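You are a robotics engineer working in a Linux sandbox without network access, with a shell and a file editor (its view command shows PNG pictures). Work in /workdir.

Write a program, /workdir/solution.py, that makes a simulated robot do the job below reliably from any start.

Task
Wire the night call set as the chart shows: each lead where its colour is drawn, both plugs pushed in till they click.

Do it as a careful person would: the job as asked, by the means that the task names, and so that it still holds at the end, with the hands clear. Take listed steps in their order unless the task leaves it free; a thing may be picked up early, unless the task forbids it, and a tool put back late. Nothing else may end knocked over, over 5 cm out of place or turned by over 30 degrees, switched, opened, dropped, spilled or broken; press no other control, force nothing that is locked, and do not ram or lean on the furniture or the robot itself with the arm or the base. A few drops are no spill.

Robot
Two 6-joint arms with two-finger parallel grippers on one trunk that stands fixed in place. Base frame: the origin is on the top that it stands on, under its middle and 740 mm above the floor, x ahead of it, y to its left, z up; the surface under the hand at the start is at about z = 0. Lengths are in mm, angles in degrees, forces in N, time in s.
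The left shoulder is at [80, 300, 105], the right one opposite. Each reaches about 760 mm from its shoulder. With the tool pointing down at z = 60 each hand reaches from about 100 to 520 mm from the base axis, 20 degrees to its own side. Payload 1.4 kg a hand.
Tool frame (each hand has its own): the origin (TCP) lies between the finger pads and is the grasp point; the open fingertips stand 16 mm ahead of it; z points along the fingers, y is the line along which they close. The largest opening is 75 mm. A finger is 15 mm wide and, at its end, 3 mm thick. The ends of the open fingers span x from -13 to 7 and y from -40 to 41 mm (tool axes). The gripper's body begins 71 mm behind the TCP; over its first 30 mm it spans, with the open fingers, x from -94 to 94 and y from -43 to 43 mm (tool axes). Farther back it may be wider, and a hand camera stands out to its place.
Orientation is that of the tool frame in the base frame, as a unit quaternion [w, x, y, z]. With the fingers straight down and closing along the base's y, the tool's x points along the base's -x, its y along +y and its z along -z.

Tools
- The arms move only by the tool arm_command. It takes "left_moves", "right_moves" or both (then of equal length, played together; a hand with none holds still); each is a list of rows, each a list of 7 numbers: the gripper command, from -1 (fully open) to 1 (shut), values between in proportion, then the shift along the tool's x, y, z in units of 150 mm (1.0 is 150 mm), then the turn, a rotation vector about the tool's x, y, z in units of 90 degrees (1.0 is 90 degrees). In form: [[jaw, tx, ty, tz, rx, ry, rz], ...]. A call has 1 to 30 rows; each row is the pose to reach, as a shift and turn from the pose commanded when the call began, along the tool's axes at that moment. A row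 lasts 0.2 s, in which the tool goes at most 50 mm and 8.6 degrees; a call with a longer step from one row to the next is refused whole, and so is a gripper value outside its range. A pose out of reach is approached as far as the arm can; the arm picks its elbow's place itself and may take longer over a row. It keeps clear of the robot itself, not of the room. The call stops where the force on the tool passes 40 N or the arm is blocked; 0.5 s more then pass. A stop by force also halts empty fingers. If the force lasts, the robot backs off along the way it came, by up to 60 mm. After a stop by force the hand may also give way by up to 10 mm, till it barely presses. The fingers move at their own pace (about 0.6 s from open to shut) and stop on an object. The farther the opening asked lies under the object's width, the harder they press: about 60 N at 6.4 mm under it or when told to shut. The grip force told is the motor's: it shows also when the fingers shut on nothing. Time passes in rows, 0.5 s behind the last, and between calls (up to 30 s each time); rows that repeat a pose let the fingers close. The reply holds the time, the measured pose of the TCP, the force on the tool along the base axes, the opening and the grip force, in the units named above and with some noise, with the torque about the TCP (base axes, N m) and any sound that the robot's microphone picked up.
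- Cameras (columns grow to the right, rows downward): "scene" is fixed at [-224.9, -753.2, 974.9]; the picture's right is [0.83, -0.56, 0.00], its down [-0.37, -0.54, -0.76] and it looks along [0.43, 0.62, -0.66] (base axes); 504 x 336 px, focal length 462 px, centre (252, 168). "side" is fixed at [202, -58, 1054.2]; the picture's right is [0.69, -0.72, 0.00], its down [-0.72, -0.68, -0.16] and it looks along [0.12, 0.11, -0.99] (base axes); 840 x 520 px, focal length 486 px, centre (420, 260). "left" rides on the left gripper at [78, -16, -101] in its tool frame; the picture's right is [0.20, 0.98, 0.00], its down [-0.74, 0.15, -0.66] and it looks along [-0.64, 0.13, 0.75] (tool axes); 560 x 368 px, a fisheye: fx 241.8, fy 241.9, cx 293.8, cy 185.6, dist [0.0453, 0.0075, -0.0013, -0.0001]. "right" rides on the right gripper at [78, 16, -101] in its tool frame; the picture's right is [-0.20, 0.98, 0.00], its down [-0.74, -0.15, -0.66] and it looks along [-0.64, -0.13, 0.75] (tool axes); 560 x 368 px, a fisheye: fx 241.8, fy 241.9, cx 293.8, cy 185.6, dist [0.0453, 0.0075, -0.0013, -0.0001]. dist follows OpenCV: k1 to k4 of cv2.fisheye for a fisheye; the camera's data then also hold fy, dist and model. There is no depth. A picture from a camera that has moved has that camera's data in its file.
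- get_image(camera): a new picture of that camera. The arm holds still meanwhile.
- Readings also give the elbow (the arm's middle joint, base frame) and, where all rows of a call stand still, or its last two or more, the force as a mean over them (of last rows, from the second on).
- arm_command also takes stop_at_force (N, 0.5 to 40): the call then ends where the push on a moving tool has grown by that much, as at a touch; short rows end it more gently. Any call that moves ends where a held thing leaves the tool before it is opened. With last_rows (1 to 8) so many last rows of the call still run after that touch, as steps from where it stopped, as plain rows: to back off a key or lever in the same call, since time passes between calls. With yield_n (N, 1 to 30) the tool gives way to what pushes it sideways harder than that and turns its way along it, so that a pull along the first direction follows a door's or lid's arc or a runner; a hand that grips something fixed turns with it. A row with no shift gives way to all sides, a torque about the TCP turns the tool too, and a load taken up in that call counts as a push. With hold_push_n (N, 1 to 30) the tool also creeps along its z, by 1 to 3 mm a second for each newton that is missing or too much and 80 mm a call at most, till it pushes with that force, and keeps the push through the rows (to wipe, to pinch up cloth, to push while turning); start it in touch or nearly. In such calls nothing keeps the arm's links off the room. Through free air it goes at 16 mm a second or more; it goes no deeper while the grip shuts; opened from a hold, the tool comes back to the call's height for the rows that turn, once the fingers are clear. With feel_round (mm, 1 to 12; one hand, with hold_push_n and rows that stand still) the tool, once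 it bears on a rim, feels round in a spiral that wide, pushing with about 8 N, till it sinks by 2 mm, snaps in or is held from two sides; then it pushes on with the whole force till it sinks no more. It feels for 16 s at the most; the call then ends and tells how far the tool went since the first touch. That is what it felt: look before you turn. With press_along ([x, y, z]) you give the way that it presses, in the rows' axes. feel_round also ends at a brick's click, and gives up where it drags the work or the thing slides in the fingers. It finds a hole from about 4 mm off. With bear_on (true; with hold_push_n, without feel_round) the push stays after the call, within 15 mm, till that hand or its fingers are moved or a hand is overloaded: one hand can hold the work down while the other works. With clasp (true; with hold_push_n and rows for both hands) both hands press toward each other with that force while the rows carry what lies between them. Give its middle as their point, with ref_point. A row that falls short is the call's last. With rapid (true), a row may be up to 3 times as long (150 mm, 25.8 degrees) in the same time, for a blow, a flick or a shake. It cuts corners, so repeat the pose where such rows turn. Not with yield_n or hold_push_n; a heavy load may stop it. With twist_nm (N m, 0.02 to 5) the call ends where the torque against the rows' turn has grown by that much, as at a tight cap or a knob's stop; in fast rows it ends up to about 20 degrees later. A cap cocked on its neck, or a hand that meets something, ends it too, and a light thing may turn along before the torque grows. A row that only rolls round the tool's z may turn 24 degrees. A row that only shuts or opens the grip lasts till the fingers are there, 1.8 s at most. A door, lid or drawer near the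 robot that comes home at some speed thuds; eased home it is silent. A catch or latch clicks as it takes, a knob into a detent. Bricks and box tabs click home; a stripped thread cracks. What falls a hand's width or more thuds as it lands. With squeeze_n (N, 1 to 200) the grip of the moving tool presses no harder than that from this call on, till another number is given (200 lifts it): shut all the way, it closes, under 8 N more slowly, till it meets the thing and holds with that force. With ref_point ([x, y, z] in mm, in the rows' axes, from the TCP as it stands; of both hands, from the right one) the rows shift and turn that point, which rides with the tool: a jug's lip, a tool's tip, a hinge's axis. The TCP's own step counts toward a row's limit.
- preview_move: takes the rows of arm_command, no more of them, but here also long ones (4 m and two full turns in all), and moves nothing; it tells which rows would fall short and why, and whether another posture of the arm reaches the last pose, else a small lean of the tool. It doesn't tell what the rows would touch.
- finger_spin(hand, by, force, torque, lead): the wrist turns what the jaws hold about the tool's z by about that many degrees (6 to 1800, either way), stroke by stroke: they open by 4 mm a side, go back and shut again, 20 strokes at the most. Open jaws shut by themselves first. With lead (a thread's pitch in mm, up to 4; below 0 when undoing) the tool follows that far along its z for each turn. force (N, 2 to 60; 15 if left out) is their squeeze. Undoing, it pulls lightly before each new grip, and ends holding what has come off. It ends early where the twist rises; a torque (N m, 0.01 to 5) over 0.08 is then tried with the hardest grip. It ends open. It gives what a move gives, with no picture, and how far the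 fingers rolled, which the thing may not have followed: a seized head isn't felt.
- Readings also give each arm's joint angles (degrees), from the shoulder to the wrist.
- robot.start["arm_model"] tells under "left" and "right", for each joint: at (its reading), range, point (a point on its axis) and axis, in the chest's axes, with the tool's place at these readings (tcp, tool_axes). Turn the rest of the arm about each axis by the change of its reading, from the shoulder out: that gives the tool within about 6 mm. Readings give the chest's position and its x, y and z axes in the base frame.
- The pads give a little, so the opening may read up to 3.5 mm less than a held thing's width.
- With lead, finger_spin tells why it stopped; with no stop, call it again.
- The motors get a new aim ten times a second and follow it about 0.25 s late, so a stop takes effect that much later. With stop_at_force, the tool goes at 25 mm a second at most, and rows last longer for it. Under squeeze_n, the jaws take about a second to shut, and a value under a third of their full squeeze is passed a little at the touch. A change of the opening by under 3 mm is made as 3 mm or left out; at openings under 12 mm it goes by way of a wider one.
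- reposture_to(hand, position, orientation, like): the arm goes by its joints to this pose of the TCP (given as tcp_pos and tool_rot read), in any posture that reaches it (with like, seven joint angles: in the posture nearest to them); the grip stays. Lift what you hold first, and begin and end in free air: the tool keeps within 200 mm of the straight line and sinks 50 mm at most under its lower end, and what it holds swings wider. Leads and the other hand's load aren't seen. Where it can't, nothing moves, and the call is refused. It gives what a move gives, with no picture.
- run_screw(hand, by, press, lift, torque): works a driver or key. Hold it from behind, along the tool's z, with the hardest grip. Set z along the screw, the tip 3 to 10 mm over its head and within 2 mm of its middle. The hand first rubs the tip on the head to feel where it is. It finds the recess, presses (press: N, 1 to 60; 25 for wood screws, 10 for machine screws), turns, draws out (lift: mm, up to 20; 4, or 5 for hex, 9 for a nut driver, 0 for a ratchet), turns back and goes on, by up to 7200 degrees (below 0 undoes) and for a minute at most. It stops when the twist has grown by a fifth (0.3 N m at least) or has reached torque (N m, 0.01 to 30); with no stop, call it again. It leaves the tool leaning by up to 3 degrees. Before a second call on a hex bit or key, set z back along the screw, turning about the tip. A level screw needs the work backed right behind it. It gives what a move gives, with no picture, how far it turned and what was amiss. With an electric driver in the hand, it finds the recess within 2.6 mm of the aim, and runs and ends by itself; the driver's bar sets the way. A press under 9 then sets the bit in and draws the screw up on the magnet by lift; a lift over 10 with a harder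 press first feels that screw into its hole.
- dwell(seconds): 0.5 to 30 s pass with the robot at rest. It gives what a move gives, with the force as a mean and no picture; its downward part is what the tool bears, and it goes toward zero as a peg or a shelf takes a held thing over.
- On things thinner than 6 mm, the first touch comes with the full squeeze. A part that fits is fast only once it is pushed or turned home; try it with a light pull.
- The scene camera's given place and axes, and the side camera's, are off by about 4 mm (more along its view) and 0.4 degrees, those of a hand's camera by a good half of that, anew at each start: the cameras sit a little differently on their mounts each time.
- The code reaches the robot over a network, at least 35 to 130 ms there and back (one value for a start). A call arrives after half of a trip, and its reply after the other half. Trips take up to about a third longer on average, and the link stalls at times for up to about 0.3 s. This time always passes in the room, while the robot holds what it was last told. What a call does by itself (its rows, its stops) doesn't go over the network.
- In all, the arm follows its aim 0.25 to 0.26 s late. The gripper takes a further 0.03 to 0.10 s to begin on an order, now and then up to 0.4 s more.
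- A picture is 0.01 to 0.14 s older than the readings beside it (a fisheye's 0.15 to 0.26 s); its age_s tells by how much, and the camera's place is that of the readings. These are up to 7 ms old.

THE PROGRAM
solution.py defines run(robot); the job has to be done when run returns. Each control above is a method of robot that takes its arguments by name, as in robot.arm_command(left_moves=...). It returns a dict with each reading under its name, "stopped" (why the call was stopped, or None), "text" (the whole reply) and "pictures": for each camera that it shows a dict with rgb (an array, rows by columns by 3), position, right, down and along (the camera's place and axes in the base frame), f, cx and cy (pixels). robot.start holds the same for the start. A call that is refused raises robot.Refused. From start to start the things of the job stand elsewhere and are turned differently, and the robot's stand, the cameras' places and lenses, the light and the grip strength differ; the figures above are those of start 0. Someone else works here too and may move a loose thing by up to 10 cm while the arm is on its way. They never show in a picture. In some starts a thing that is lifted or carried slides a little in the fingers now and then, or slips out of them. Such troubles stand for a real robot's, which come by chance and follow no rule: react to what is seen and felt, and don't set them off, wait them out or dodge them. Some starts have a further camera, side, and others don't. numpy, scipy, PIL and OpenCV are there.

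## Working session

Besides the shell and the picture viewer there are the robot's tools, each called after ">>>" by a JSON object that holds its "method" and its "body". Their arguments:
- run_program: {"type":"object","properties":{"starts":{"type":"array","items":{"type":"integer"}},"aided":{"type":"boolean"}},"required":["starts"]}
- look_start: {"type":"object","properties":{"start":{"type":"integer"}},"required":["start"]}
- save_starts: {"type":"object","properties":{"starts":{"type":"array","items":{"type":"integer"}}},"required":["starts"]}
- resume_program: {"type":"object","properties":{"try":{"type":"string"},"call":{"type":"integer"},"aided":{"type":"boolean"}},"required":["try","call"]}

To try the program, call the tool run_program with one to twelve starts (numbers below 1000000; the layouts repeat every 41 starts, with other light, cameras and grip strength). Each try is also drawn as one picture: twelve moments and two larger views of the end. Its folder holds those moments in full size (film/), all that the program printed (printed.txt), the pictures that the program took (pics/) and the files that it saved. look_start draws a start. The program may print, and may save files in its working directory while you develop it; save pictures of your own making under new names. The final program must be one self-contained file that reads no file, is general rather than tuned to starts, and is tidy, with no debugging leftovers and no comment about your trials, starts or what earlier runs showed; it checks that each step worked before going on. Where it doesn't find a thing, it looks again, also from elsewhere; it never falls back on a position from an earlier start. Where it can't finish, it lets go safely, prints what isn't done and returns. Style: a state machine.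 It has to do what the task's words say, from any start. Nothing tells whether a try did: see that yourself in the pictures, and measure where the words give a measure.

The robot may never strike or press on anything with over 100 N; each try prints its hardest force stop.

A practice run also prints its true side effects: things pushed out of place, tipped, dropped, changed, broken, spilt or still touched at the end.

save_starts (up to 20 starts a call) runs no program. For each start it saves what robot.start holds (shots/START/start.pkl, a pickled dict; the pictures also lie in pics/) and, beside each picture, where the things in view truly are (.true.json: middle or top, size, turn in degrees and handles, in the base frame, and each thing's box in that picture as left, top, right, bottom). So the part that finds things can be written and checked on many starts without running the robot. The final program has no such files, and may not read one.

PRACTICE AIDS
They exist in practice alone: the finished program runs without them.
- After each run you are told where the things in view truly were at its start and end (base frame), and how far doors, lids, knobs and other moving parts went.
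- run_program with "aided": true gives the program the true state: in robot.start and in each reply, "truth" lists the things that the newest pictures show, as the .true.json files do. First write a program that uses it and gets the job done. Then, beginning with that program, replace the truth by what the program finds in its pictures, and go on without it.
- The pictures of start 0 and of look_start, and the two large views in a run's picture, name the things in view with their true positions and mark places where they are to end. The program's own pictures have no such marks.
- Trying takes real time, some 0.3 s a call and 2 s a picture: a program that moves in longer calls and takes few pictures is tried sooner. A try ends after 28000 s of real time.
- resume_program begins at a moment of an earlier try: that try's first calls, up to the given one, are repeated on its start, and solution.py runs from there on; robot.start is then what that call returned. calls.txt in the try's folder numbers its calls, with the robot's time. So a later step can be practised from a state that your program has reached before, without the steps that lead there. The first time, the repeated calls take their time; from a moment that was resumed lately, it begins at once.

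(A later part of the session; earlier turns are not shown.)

View /tmp/a.png

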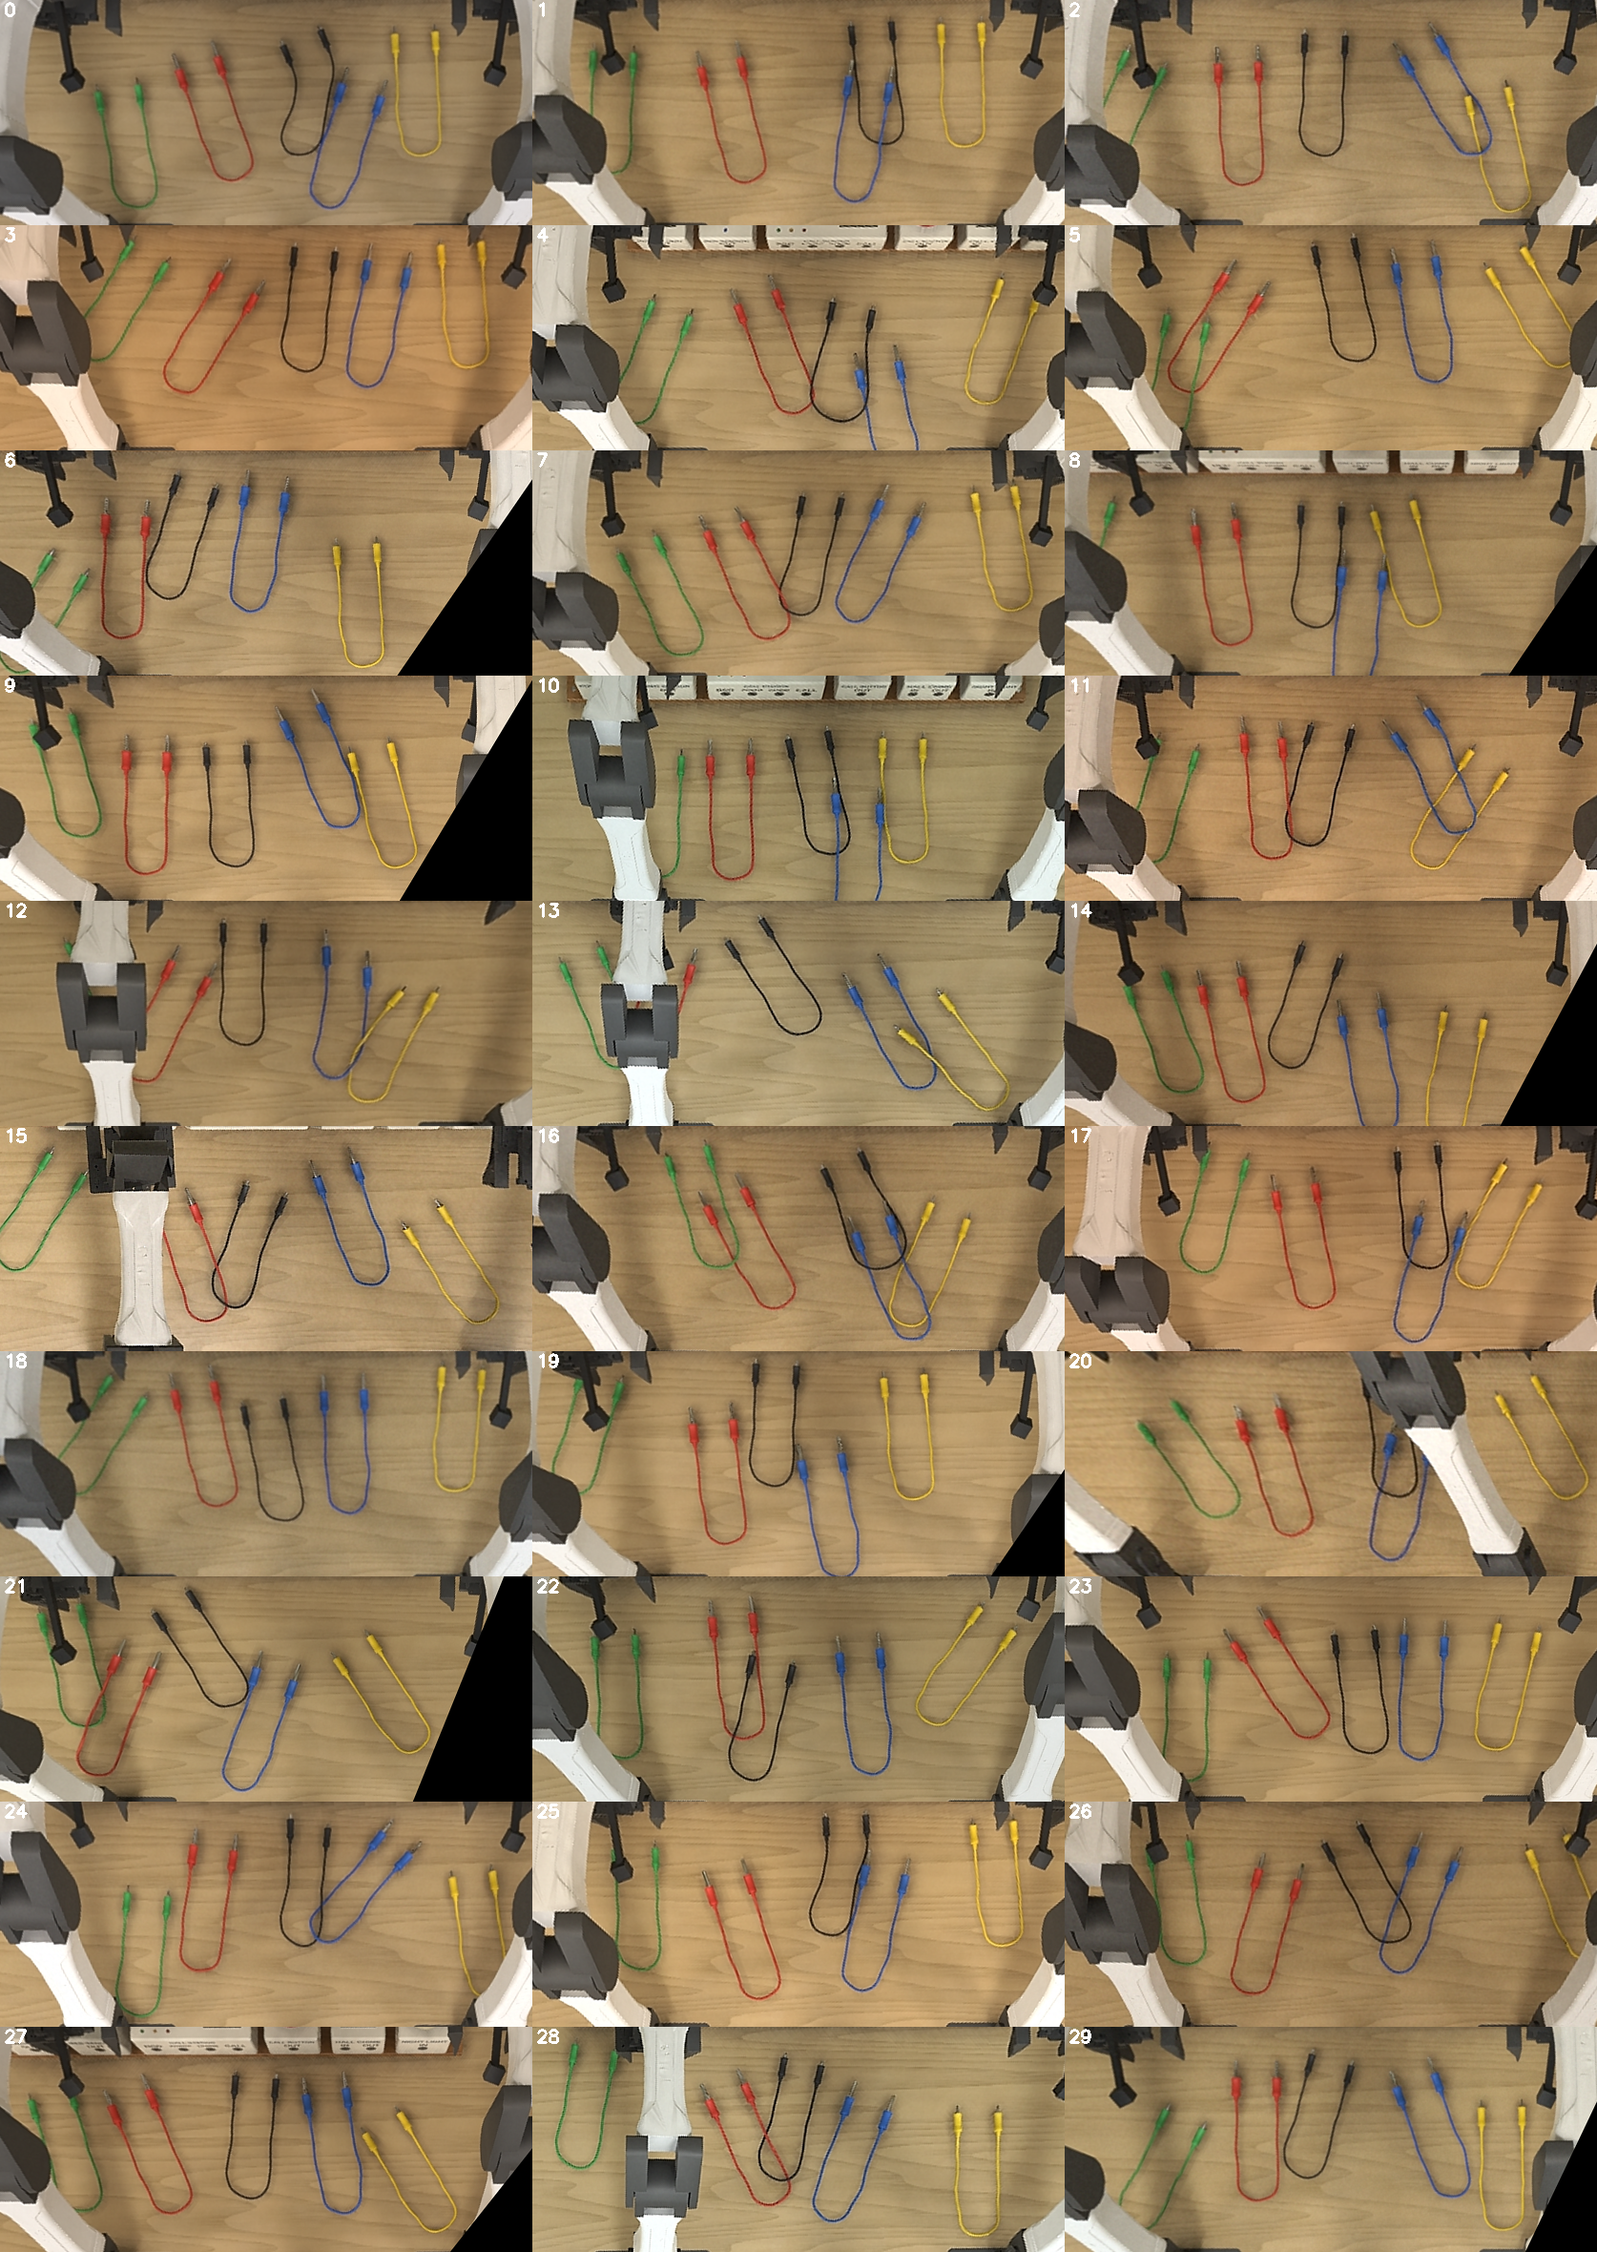

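```bash
cd /workdir/dev; ls; wc -l m*.py template.txt dbg.py; cat template.txt; cat m0*.py m1*.py m2*.py
```

```text
Gleft.npy
Gright.npy
base.py
build.py
core.py
dbg.py
e1.py
e2.py
e3.py
e4.py
e5.py
e6.py
e7.py
e8.py
e9.py
fing.py
geo.py
kfit.py
kin.py
m0.py
m1.pkl
m1.py
m2.pkl
m2.py
m3.py
m4.py
m5.py
m6.py
masks.py
mktemplate.py
model1.py
model2.py
mosaic.npy
off.py
old
ortho.py
plugs1.py
pr.py
res.py
sfm.pkl
sfm.py
t1.py
t10.py
t11.py
t12.py
t13.py
t14.py
t15.py
t16.py
t17.py
t18.py
t2.py
t3.py
t4.py
t5.py
t6.py
t7.py
t8.py
t9.py
table.py
template.txt
tl.py
tr.sh
view.py
   86 m0.py
   50 m1.py
  285 m2.py
  221 m3.py
  178 m4.py
  167 m5.py
  281 m6.py
   14 masks.py
   17 mktemplate.py
   34 model1.py
   22 model2.py
   41 template.txt
   72 dbg.py
 1468 total
eNrtXYu2I6kKjYD6/3982Rusx3kkZmL19NxVzplKJWUUYYsImH487nKXu9zlLne5y13ucpe/t5T/SK/FC67x/0OyFDzAS9SJy6ha+EzG4zc6it629yVf
ytbFViM7L4dv/GmGlY2o42dfby6kLfsoh/7KSWzb+7KXwxcnCznNSxHlVQ4SiPbVzB+VfMw/FX4Bd6p892o8Q6LZlUrZsOVF8wMZ8kcdM0CRn6ugI/25
I7Fag8Jaq7ejfq8m/rn5Ey9SrOERuzNDTfPK+njg1dRqa62+HoR4P/g6+qkmymuyCLfepj/HA//UqRB2HnSBHr/mF64ozgZwwV/RBVlVNoaBR0pG+QDA
gyBZ1cAEfBE8eRADVxSyAMThWkz5mZXDQ8irgG0gjHykyCjTklJ7TVxUNAhAalN2GJ/XbfpYM6P4+FjxyPHhX6tdAylVZ7AgGIj4WMRS0BhXAVNrC7gJ
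JcIXiAcfSnRre6XvzOo+/ubQbBWy8W8Wp42QtabQvcW7E6+C4WCAeG/dx+Aj9z/xsduEhpbmZLAjzC1vULVyHqA9nxjF+KBE0wa+YijawD0r/nXvqV4E
meCRMyuFo6QrJVMgQP/T1khQc1VkrYH1mIXgU4H85SLqXIoBIKXiCJBtGAOfnC+CRxaSkrxqfBFYmyJuAJoXTp5vgFbi3JttB0D35hOqdY16E0wQ557j
SqMBpaCJ1QJJa+KJ85cvwBkU9wA0NAguP85+JwaQImCtQUG6dADoaIWjygsq8oKpqFASHIFNCRK0gGNay+BR8AvtlWwGLz5YB3RMYj6EFhIKTK8CdEgC
goR++g7o4J1VXpLzJGvoNFcYchWgN+Jcx+hPgAYzA9AGPksSH+yF2pkkjuDSSkAblunvgB531C+YyZjUjYsBxNakTAGa7HIN7VgNYBXCt3CeDMaXUMEO
HOVdVPLvJap/Wc6cKHGK0JKTqfw65gSVtqEXKqMWMq4xPKwAYu8BGq357PH5BytM9286L0AwFjNnombTEsslWQod5dpRq10FaBvGheA2mLWxTMMqS7yo
jrnogGYdvGJQFwG6DuJ8JasboAcrsMy7NvoR0EkcTbkpQFNGtSSIngIa1kUCOiTm9X11rTMySnYBbKFzYX9XGDMnQNsB0DTeYQ14r+0poDst5A3QBSSB
RK72bgQA0GBZOZgcPoFpY78HaNhHFq0KAT0YhRXc0uSgtWHsh5plB3S1GVP9nyrBgQ7YHOULoEmKRC0FM3Lh1yQPGloxAct1s41rFzXCDxp6rGA/aWgA
GqpwTkPDmnIGcJbUsgHazoD23VzLZZ+ARvM0HxocBDMaWqivEtCw9cG/1Js7oC1t6LTYUWmo8ScaGlvBtFeUywbnnd9p4Acm5Ngd1FBO3hXn6HsmB20G
SZNDqQcst7xgZSo4Rw0mK/ezBrte+BRf18sATbOMcufyBraVuIbaDv75qAvYXm1oaAizpFi0XWZDC4grIM4ZE2SlPUjuB6BhYZ4A/QjiDNstt/zf2BQG
uPDKvsrW2YOmqwAQuw2tMEFJl01yQOhqoDkgtDR1qOqjNQHgwROCzSNZcKxUfgV0oja2rt44Nj2P2JnBBrBoBKY24c89EFUB6rxnckBDS+h94W55bAqx
HS3jAZsGc2hiCJ8q5XTQFNc4EtJVQAVl9KvQfLVcSAlooYeBe3K+8lkJg/NKL0dYwdy3wCugLf0JfJveI9v8NCDocSJuelNIpSPUjFjhgQCYIsF77hYp
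lhOgHR6FGrrSbHztUxL6UXIW5uQZMN1taFqnml6OY7fPNHRqvRi8pBYOHY+dgYVjMZ1FJc1J1XCnaLBwRpCFs6PQH2jY2Jql20UOD7A3D49ZOjzDdnqk
41Mv8/mma/ToGd8938MjOvbwm9d095Jf6pAuEQ6Irun6fxxdzSd//ePopg4DYJo41qZzOb3S9PduL9EL71IcAl9lETJIhNbBDKDJTxjOKil+CS/pfgl/
LvxhxJ8kAeH+2J3UP/nstxs5eOhPMZZjvS+M+XeiRnf5/wo9lr8rKHmXu9zlLne5y13ucpe73GXs9B+5pXxkxl2Zcpu/vYOXfRsO54K8nb/3c8PcIh8S
B5E+pAsafmdsKt/8JI9lDpGvrMvMx89FhDSryJp7knA1BrenzgWXPx6ayGh0pbC0MhUH8ZlHJO80ltXBA2GynjLi9UA0DB2j6KctW++tdbRT867wptkr
h8/zaRJZecF0/qWviw6tU0qjeqctfe29lsfmDV7iskZogs1Hq4i7VAyztY8RzfyQ/jzGQDxEPlcKzukBf+3jcUU60Snk/vgcDc2sIUurAdDakRHXerXF
nmBpDNUgotvpBG8OCu9c9XOpdDi1eysPZDbSk8sb5BJ+YaCZRshAJGImYnC4I6SAHIVymn+VEQEbmS/SmN7VNdIbDvMQTCsRP5SOjDQML1a9FXrBESdM
eyxsrSDfRys+/LhtJBlV6gL7LTjrQ5CSQTgCGqzF+48XCGcSe5+MBk3jrPAqAWjpFkSvXpSjSXWMEdCPGv3WFU0z5A9h16Gz2HqpZxVWIj2RqZcVQWQf
uyJbi+HvTFkcJVLRdkDjrxuTJ+WLbsp+iC/kiNhaQGcbAFJNQCOSuEJEyMlAUmjk8f1ahWra8s5CHy0QHJiEtRSpJMsArd0SbmdAr7agU8IQRt1V2CJA
I+0Ki4xr6Mo0qwD013lZmIcVsVG8MDPcAFX5BuiSoEUGIrInCeiG0C9urBzjV2VPnyhIdWAazDpAp4j8Ra4BdM30+KeCYypxmBwyaPi0UEM3v8pKQGu+
uLwI6HopoDe+LAc0LOYwnTHjU5mcAd0icwMh98ajKEgyQXafQVvXo81d0rQvtFV7ANrtDKaO0eSQQ91jWnyMbwf0Kp0jVwEaxzgymeW54PQA6BUIDJOD
qTRtNaAPGvoyQEvK/gzosgLQPNPDvaCGzyZ6q/2bybElOBeYWUhNk5HkL9VOdWNHj0MJmhracNyhhoYu32SO8G3FphQAHB8tALQcNHTbAC0LAY0U5fY7
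oCWXGu3LAc28VW+7L7ShY9I3ZEMLN1iXAJp5dc5Ab55djH6XADrVsZWDDS1jf3AyOcKtY8wjB5gbd1rw8VU553UZ9yp2sqEVu7/K1M4TonNG0SrHObc2
loglMzYEE+oshhWaRx+LdCQzL/tvWacYLdVFLBXB1KWAhptqpZcD2aQ9skSNe85LAA1/lnEmYnNFv8o6k4MZ49wyVxwf5Y3ZN49g2r0SnhVc9vwuSRfd
QXnFwWFL9a0SuciRa3k6ryFjbHF6gtu3zrMaDpTtjPA/X0UbMnAhIt6Ft26phoZ0fgN0MCJOYI6jJktNDsBgIaDDycnjXo6yPCpyRYI9zhK0PAwZfs0t
V/VTs6ntntLwbG+e28/c/nLMHuUZurJHhMqXsVWeos+jRDythDPFzCquH44yGJaH2HJYsuRgPBK9NQ5e/+ow58n3PJa9uSvNVmiiTDd/2NIM8/3HGA6/
oPG4oJx+oGNhP2XPFN5/BqT82YTEi39KpHz/cZA1/ZV3CVk7rD/Cvbvc5f+iIGT/J/IfimynIpaXd5rGj/TMhimFZyomz9GJLgh/PmHd8jZtLix8heCu
AwNNXGzS5WI4Mw+ht3rBIStJG3pmDH9D3X/CusVNjzZfi2O+5tu9XwE633d0L4CaXopna+zFL8tPmmrtUdrrXdjIjJrZOiZvvEy1O4jQ9dN1enjvuQQi
1Uhe1uz8b53g9t6XqzdJ+VJqci2eR0/NFuOZcsm2ZW68M4iWmlNwgjdSk4b+mob3nVxjeG3VZNnF0V7gNLE3UfNtPA/P1GKcHUq9zpBmnmWLX8VZrMMi
ZRRH/V+PoUSdQPULHyjXlB7T5FUAIEAXNKwMFqBYmx7eG+I4Fn0puDGhdHnvi9WotOmRfQo6wJnLZmtrjQ6wHDlKbPoFzyN/ubaZiSWBZwKpT7RbafjU
1cabDNYFJbpGHKHAYv49E0dqvFQBa+bTsffWV4Nh2BuxpFwFaIHAWxqCbekPfkVYKA2DV5PFNjrITXuhGQml9lLqEdjZaOjdFotoNF0XQYqThKqlvrC9
ckkb83qJNRVadGtzqYquPfEciL7M5tAddETdSkDXba7w5tkYKJ4d/M/rxlI/MPqy3Y2GxTaHtV1EqwAdZ1Ha0GNP1L6049K6Zu3Ze183SX4GdL8U0JsX
YK1tQ0D3NwDdJgFdN0C3VyA90bAa0H1nXV0kfj3BdB7QbSGgh25bq92sTwv481VmsVR+0tCvxmBvaOhKKU5q6H6dht4BvVBD95OOnAJ0WwfonnCoCzJv
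fthB/wkbepf46pWg7CBFFy/t4qRjqu4bNvSmopkXvXB8et4iLLKhD1Zsf25DJxPaOnt3s+CXOm4OE7CNzcGFXg5rf4WXIxXOkKTMeDnSuTzR7lJL85uO
5CAXeTmO3trnczUd1rWt80i4XbC5j5b7cO0YlLDr/NAynKm1rY48DN/yjA84Awp1Jk6w+aHDKzLR7sV+6LpufZZjsOZpm1vEiMHCVX7o3tt8wPZd9d//
RKRwd9Cvjw1v0pmK6LWwCtpc9I8/99FnIpB9mob3J+xy1uHMbxqbr6LPuk3rlZHCYXyu/ycbpK5PFPiVhZnrUK4bg/wX6r47vCtyOXQLC7wQB2u2p7/f
8w8QvfV+WSrX9dl2Ev/e4RX9jIzBmanyVt03eLPVLf8JEYU4pk6JbYIry8Fwzc/bl+vyeL/0c13i9fjHSv/dunLt8FZnJE+Te0k+tPzRHyG8y13ucpe7
XFb+B5nQbrk="""Wire the night call set: five leads, ten plugs, as the chart shows."""
import base64
import copy
import zlib

import cv2
import numpy as np
from scipy.optimize import least_squares
from scipy.spatial.transform import Rotation

# Lengths are in mm, angles in degrees.  Poses are 4 x 4 matrices.  Unless a name says otherwise they are given in
# the set's frame: its origin is on the table under the middle of the row of sockets, x points into the sockets,
# y along the row to the left and z up.

HANDS = ("left", "right")
SOCKET_Y = np.array([315, 210, 118.5, 74.5, 30.5, -13.5, -105, -189, -231, -315])
SOCKET_Z = 42.2

# What is printed on the fronts of the units (names, labels and socket rings): 1 mm a cell, ink from 0 to 7.
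PRINT_SHAPE = (49, 721)
PRINT_CORNER = (360, 79.3)
PRINT = """
@@TEMPLATE@@
"""


class Trouble(Exception):
    """A step didn't go as it should."""


# ---------------------------------------------------------------------------------------------------- geometry

def pose(rotation, position):
    result = np.eye(4)
    result[:3, :3], result[:3, 3] = rotation, position
    return result


def inverse(frame):
    return pose(frame[:3, :3].T, -frame[:3, :3].T @ frame[:3, 3])


def apply(frame, points):
    return np.asarray(points, float) @ frame[:3, :3].T + frame[:3, 3]


def from_twist(twist):
    """The pose that is a shift (first three numbers) and a turn (last three)."""
    return pose(cv2.Rodrigues(np.radians(np.asarray(twist[3:6], float)))[0], twist[:3])


def to_twist(frame):
    return np.r_[frame[:3, 3], Rotation.from_matrix(frame[:3, :3]).as_rotvec(degrees=True)]


def nearest_rotation(matrix):
    u, _, v = np.linalg.svd(matrix)
    return u @ v


def shifted(frame, shift):
    return pose(frame[:3, :3], frame[:3, 3] + shift)


def unit(vector):
    return vector / np.linalg.norm(vector, axis=-1, keepdims=True)


def grid(xs, ys, zs):
    return np.stack(np.meshgrid(xs, ys, zs, indexing="ij"), axis=-1).reshape(-1, 3).astype(float)


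def heading(yaw):
    return np.array([np.cos(np.radians(yaw)), np.sin(np.radians(yaw)), 0.0])


def wrapped(angle):
    return (angle + 180) % 360 - 180


def hand_pose(position, yaw, tilt):
    """Fingers down, leaning forward by tilt, with the hand's camera looking along yaw."""
    turn = Rotation.from_euler("ZY", [yaw, -tilt], degrees=True).as_matrix()
    return pose(turn @ np.diag([-1.0, 1.0, -1.0]), position)


# ---------------------------------------------------------------------------------------------------- the arms

class Chain:
    """The kinematics of one arm in the base frame, by the angles that its six motors read."""
    JOINTS = [0, 1, 3, 4, 5, 6]

    def __init__(self, start, hand):
        model = start["arm_model"][hand]
        chest = pose(np.array(start["chest axes"]).T, start["chest position"])
        self.home = np.array(model["at"])[self.JOINTS]
        self.limits = np.array(model["range"])[self.JOINTS]
        self.points = apply(chest, np.array(model["point"])[self.JOINTS])
        self.axes = unit(np.array(model["axis"])[self.JOINTS] @ chest[:3, :3].T)
        self.tool = chest @ pose(nearest_rotation(np.array(model["tool_axes"]).T), model["tcp"])

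    def forward(self, angles):
        """The tool's pose, and the joints' axes and a point on each."""
        frame, axes, points = np.eye(4), np.empty((6, 3)), np.empty((6, 3))
        for i, turn in enumerate(np.radians(angles - self.home)):
            axes[i], points[i] = frame[:3, :3] @ self.axes[i], apply(frame, self.points[i])
            rotation = cv2.Rodrigues(self.axes[i] * turn)[0]
            frame = frame @ pose(rotation, self.points[i] - rotation @ self.points[i])
        return frame @ self.tool, axes, points

    def tool_at(self, angles):
        return self.forward(angles)[0]

    def jacobian(self, angles, point=(0, 0, 0)):
        """How a point of the tool shifts and the tool turns for each degree of each joint."""
        frame, axes, points = self.forward(angles)
        return np.vstack([np.radians(np.cross(axes, apply(frame, point) - points)).T, axes.T])

    def solve(self, goal, seed):
        """The angles that give the pose, or None."""
        angles = np.array(seed, float)
        for _ in range(25):
            frame, axes, points = self.forward(angles)
            miss = np.r_[goal[:3, 3] - frame[:3, 3], np.degrees(cv2.Rodrigues(goal[:3, :3] @ frame[:3, :3].T)[0][:, 0])]
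            if np.abs(miss).max() < 0.01:
                return angles
            jacobian = np.vstack([np.radians(np.cross(axes, frame[:3, 3] - points)).T, axes.T])
            step = np.linalg.solve(jacobian.T @ jacobian + 1e-4 * np.eye(6), jacobian.T @ miss)
            angles += step * min(1.0, 25 / np.abs(step).max())
        return None

    def margin(self, angles):
        """How far the nearest joint is from its limit."""
        return min((angles - self.limits[:, 0]).min(), (self.limits[:, 1] - angles).min())


# ---------------------------------------------------------------------------------------------------- pictures

# One finger (tool axes, y outward from its pad) and the gripper's body, as the corners of convex shapes.
FINGER = np.array([[6, 0, 16], [6, 3, 16], [-6, 0, 16], [-6, 3, 16], [7, 0, -66], [7, 26, -40], [7, 24, -66],
                   [-45, 0, -28], [-45, 12, -30], [-70, 0, -45], [-70, 24, -66]], float)
FINGERTIP = np.array([[6, 0, 16], [6, 2.4, 16], [-6.3, 0, 16], [-6.3, 2.4, 16], [6.4, 0, -10], [6.4, 7, -10],
                      [-25, 0, -10], [-25, 7.8, -10]])
BODY = np.array([[x, y, z] for x in (-94, 10) for y in (-46, 46) for z in (-130, -62)], float)


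def camera_pose(picture):
    axes = np.stack([picture["right"], picture["down"], picture["along"]], axis=1)
    return pose(nearest_rotation(axes), picture["position"])


class View:
    """A picture of a hand's fisheye camera.  Calibration.locate gives it its pose."""

    def __init__(self, picture, hand, angles, opening):
        self.hand, self.angles, self.opening = hand, angles, opening
        self.rgb = np.asarray(picture["rgb"]).astype(np.float32)
        self.gray = self.rgb.mean(axis=2)
        self.focal = np.array([picture["f"], picture["fy"]])
        self.centre = np.array([picture["cx"], picture["cy"]])
        self.distortion = np.r_[np.asarray(picture["dist"])[::-1], 1.0]
        self.camera = self.mount = self.free = self.lit = None
        self.marks = 0

    def pixels(self, points, camera=None):
        local = apply(inverse(self.camera if camera is None else camera), points)
        radius = np.hypot(local[..., 0], local[..., 1]) + 1e-9
        angle = np.arctan2(radius, local[..., 2])
        bent = angle * np.polyval(self.distortion, np.minimum(angle, 1.6) ** 2)
        return self.centre + self.focal * local[..., :2] * (bent / radius)[..., None]

    def tool(self):
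        return self.camera @ inverse(self.mount)

    def rays(self, pixels):
        """Unit directions through pixels."""
        flat = (np.asarray(pixels, float) - self.centre) / self.focal
        bent = np.linalg.norm(flat, axis=-1) + 1e-9
        angle = bent
        for _ in range(6):
            angle = bent / np.polyval(self.distortion, angle ** 2)
        local = np.concatenate([flat * (np.sin(angle) / bent)[..., None], np.cos(angle)[..., None]], axis=-1)
        return local @ self.camera[:3, :3].T

    def on_level(self, pixels, height):
        rays = self.rays(pixels)
        return self.camera[:3, 3] + rays * ((height - self.camera[2, 3]) / np.minimum(rays[..., 2:], -1e-3))

    @staticmethod
    def sample(image, pixels):
        return cv2.remap(image, np.asarray(pixels, np.float32), None, cv2.INTER_LINEAR)

    def shape_mask(self, corners, camera=None):
        """The pixels that a convex shape covers."""
        share = np.linspace(0, 1, 5)[:, None, None, None]
        points = (corners[:, None] * share + corners[None] * (1 - share)).reshape(-1, 3)
        mask = np.zeros(self.gray.shape, np.uint8)
        outline = cv2.convexHull(np.round(self.pixels(points, camera) * 8).astype(np.int32))
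        return cv2.fillConvexPoly(mask, outline, 1, shift=3)

    def finger(self, shape, side):
        return (shape + [0, self.opening / 2, 0]) * [1, side, 1]

    def fingertips(self, mount):
        """Points of the two open fingers (tool axes) and the pixels that show them, where these stand out clearly."""
        points, pixels = [], []
        for side in (1, -1):
            point = self.finger(np.array([6.0, 1.5, 12]), side)
            expected = self.pixels(point, mount)
            column, row = np.round(expected).astype(int)
            outline = (self.pixels(self.finger(FINGERTIP, side), mount) - [column - 12, row - 12]) * 8 + 3.5
            shape = cv2.fillConvexPoly(np.full((200, 200), 255, np.uint8), cv2.convexHull(np.round(outline).astype(np.int32)), 0)
            shape = cv2.GaussianBlur(cv2.resize(shape, (25, 25), interpolation=cv2.INTER_AREA).astype(np.float32), (0, 0), 0.8)
            seen = self.gray[row - 24:row + 25, column - 24:column + 25]
            score = cv2.matchTemplate(seen, shape, cv2.TM_CCOEFF_NORMED)
            j, i = np.add(np.unravel_index(score[1:-1, 1:-1].argmax(), (23, 23)), 1)
            if score[j, i] > 0.94:
                points.append(point)
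                pixels.append(expected + [i - 12 + parabola_peak(*score[j, i - 1:i + 2]),
                                          j - 12 + parabola_peak(*score[j - 1:j + 2, i])])
        return np.array(points), np.array(pixels)

    def set_mount(self, mount):
        """Given the camera's pose on the tool, mark the pixels that show neither the gripper nor the lens's rim."""
        self.mount = mount
        rows, columns = np.indices(self.gray.shape)
        self.lit = np.hypot(columns - self.centre[0], rows - self.centre[1]) < 282
        hidden = self.shape_mask(BODY, mount)
        for side in (1, -1):
            hidden |= self.shape_mask(self.finger(FINGER, side), mount)
        self.gripper = hidden > 0
        self.free = (self.lit & (cv2.dilate(hidden, np.ones((7, 7), np.uint8)) == 0)).astype(np.float32)


def parabola_peak(before, at, after):
    return 0.5 * (before - after) / min(before - 2 * at + after, -1e-9)


class Fronts:
    """Finds the print on the units' fronts in a picture."""
    SCALE = 2
    BANDS = ((2, 15), (16, 29), (28, 48))

    def __init__(self):
        cells = np.frombuffer(zlib.decompress(base64.b64decode(PRINT)), np.uint8).reshape(PRINT_SHAPE)
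        self.coarse = cv2.GaussianBlur(1 - cells.astype(np.float32) / 7, (0, 0), 1.0)
        rows, columns = np.indices((PRINT_SHAPE[0] * self.SCALE, PRINT_SHAPE[1] * self.SCALE), np.float32) / self.SCALE
        fine = cv2.remap(1 - cells.astype(np.float32) / 7, columns, rows, cv2.INTER_CUBIC, None, cv2.BORDER_REPLICATE)
        self.fine = cv2.GaussianBlur(fine, (0, 0), 0.5 * self.SCALE)
        self.patches = []
        for top, bottom in self.BANDS:
            inked = np.flatnonzero(cells[top + 2:bottom - 1].max(axis=0) > 1)
            for run in np.split(inked, np.flatnonzero(np.diff(inked) > 5) + 1):
                cuts = np.linspace(run[0] - 2, run[-1] + 2, 2 + (run[-1] - run[0]) // 23).round().astype(int)
                self.patches += [(top, bottom, left, right) for left, right in zip(cuts, cuts[1:])]

    @staticmethod
    def point(row, column):
        row, column = np.broadcast_arrays(row, column)
        return np.stack([0.0 * row, PRINT_CORNER[0] - column, PRINT_CORNER[1] - row], axis=-1)

    def match(self, view, camera, reach):
        """Points of the fronts and the pixels that show them, each within reach (mm) of where camera puts it."""
        points, pixels, scale = [], [], self.SCALE
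        for top, bottom, left, right in self.patches:
            middle = self.point((top + bottom) / 2, (left + right) / 2)
            probe = view.pixels(middle + [[0, 0, 0], [0, 1, 0], [0, 0, 1]], camera)
            if np.linalg.svd(probe[1:] - probe[0])[1][1] < 0.42 or middle[0] < camera[0, 3]:
                continue
            rows = np.arange((top - reach) * scale, (bottom + reach) * scale + 1) / scale
            columns = np.arange((left - reach) * scale, (right + reach) * scale + 1) / scale
            grid = view.pixels(self.point(rows[:, None], columns[None]), camera)
            free = view.sample(view.free, grid)
            if free.mean() < 0.4:
                continue
            patch = self.fine[top * scale:bottom * scale + 1, left * scale:right * scale + 1]
            seen = cv2.GaussianBlur(view.sample(view.gray, grid), (0, 0), 0.4 * scale)
            score = cv2.matchTemplate(seen, patch, cv2.TM_CCOEFF_NORMED)
            j, i = np.unravel_index(score.argmax(), score.shape)
            inside = 0 < j < score.shape[0] - 1 and 0 < i < score.shape[1] - 1
            if not inside or score[j, i] < 0.7 or free[j:j + patch.shape[0], i:i + patch.shape[1]].min() < 0.5:
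                continue
            down = (j + parabola_peak(*score[j - 1:j + 2, i])) / scale - reach
            across = (i + parabola_peak(*score[j, i - 1:i + 2])) / scale - reach
            points.append(middle)
            pixels.append(view.pixels(middle - [0, across, down], camera))
        return np.array(points).reshape(-1, 3), np.array(pixels).reshape(-1, 2)

    def guesses(self, view, camera):
        """Matches like those of match, for when the set's place isn't known yet: the likeliest places of its units."""
        found = []
        for distance in range(-70, 71, 14):
            ys, zs = camera[1, 3] + np.arange(300, -300, -1.0), np.arange(130, -20, -1.0)
            plane = np.stack(np.broadcast_arrays(float(distance), ys[None], zs[:, None]), axis=-1)
            grid = view.pixels(plane, camera)
            seen = cv2.GaussianBlur(view.sample(view.gray, grid), (0, 0), 1.0)
            for middle in (315, 210, 96, 8, -105, -210, -315):
                left = PRINT_CORNER[0] - middle - 38
                score = cv2.matchTemplate(seen, self.coarse[:, left:left + 77], cv2.TM_CCOEFF_NORMED)
                j, i = np.unravel_index(score.argmax(), score.shape)
                rows, columns = np.array([8, 8, 38, 38]), np.array([8, 68, 8, 68])
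                found.append((score[j, i], self.point(rows, left + columns), grid[j + rows, i + columns]))
        return [guess[1:] for guess in sorted(found, key=lambda guess: -guess[0])[:12]]


class Calibration:
    """A Kalman filter for the place of the set and for what the arms' readings are off by.

    Its state: the set's pose in the base frame, and for each arm its joints' offsets, their play, and the shift of
    the camera on its mount.  Every picture that shows the units' fronts corrects it.
    """
    PLAY = np.array([0.2, 0.15, 0.15, 0.25, 0.15, 0.15])
    PIXEL_NOISE = 0.25

    def __init__(self, start, chains):
        self.chains, self.fronts = chains, Fronts()
        self.state = np.r_[480.0, np.zeros(41)]
        arm = np.r_[1.5, 1.5, 1.5, 2.5, 2.5, 2.5, self.PLAY, 2.0, 2.0, 2.0, 0.25, 0.25, 0.25]
        self.spread = np.diag(np.r_[80, 200, 0.5, 0.1, 0.1, 10, arm, arm] ** 2)
        self.nominal = {hand: inverse(chains[hand].tool) @ camera_pose(start["pictures"][hand]) for hand in HANDS}
        self.last_angles = {hand: chains[hand].home for hand in HANDS}

    @staticmethod
    def part(hand, name):
        first = 6 + 18 * HANDS.index(hand) + {"offset": 0, "play": 6, "mount": 12}[name]
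        return slice(first, first + 6)

    def set_pose(self):
        """The set's frame in the base frame."""
        return from_twist(self.state[:6])

    def error(self, hand):
        return self.state[self.part(hand, "offset")] + self.state[self.part(hand, "play")]

    def mount(self, hand):
        return self.nominal[hand] @ from_twist(self.state[self.part(hand, "mount")])

    def tool(self, hand, angles):
        """Where the tool truly is at these readings."""
        return inverse(self.set_pose()) @ self.chains[hand].tool_at(angles + self.error(hand))

    def angles_for(self, hand, goal, seed):
        """The readings at which the tool truly is at goal, or None."""
        angles = self.chains[hand].solve(self.set_pose() @ goal, seed + self.error(hand))
        return None if angles is None else angles - self.error(hand)

    def camera(self, view):
        return self.tool(view.hand, view.angles) @ self.mount(view.hand)

    def correct(self, predict, measured, noise, columns):
        """An iterated, robust Kalman step.  Returns the state's new spread and each measurement's miss."""
        before, jacobian = self.state.copy(), np.zeros((measured.size, self.state.size))
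        for step in range(7):
            predicted = predict()
            if step in (0, 1, 3):
                for column in columns:
                    self.state[column] += 1e-3
                    jacobian[:, column] = (predict() - predicted).ravel() / 1e-3
                    self.state[column] -= 1e-3
            miss = np.linalg.norm(measured - predicted, axis=1)
            scale = max(1.5 * noise, 1.5 * np.median(miss))
            variance = np.repeat(noise ** 2 * (1 + (miss / scale) ** 2) ** 2, measured.shape[1])
            gain = np.linalg.solve(jacobian @ self.spread @ jacobian.T + np.diag(variance), jacobian @ self.spread).T
            self.state = before + gain @ ((measured - predicted).ravel() + jacobian @ (self.state - before))
        spread = self.spread - gain @ jacobian @ self.spread
        return (spread + spread.T) / 2, np.linalg.norm(measured - predict(), axis=1)

    def fit(self, view, points, pixels, noise):
        first = self.part(view.hand, "offset").start
        return self.correct(lambda: view.pixels(points, self.camera(view)), pixels, noise,
                            [*range(6), *range(first, first + 18)])

    def learn_mount(self, view):
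        """Correct the camera's place on the hand by where it sees the open fingers."""
        points, pixels = view.fingertips(self.mount(view.hand))
        if len(points):
            part = self.part(view.hand, "mount")
            self.spread, _ = self.correct(lambda: view.pixels(points, self.mount(view.hand)), pixels, 0.4,
                                          range(part.start, part.stop))

    def loosen(self, hand, angles):
        """The play of a joint is taken up anew as it moves."""
        keep = np.ones(self.state.size)
        part = self.part(hand, "play")
        keep[part] = 0.9 * np.exp(-np.abs(angles - self.last_angles[hand]) / 3)
        self.state *= keep
        self.spread *= np.outer(keep, keep)
        self.spread[part, part] += np.diag((1 - keep[part] ** 2) * self.PLAY ** 2)
        self.last_angles[hand] = angles

    def track(self, view, reaches):
        """Correct the state by matches sought within each of the reaches in turn.  Returns how many fit, and the spread."""
        before = self.state.copy()
        for reach in reaches:
            points, pixels = self.fronts.match(view, self.camera(view), reach)
            if len(points) < 4:
                return 0, None
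            self.state = before.copy()
            spread, miss = self.fit(view, points, pixels, self.PIXEL_NOISE)
        return int((miss < 0.8).sum()), spread

    def locate(self, view, search=False):
        """Give the view its pose, and learn from it.  With search, the set is sought in the whole picture."""
        if view.opening > 74:
            self.learn_mount(view)
        view.set_mount(self.mount(view.hand))
        self.loosen(view.hand, view.angles)
        before, spread = self.state.copy(), self.spread
        best = (0, before, spread)
        for guess in self.fronts.guesses(view, self.camera(view)) if search else [None]:
            self.state = before.copy()
            if guess is not None:
                self.fit(view, *guess, 1.5)
            count, new_spread = self.track(view, (7, 4, 2) if search else (5, 2))
            if count > best[0] and count >= (10 if search else 5):
                best = (count, self.state.copy(), new_spread)
        view.marks, self.state, self.spread = best
        view.camera, view.mount = self.camera(view), self.mount(view.hand)
        return view.marks > 0
```

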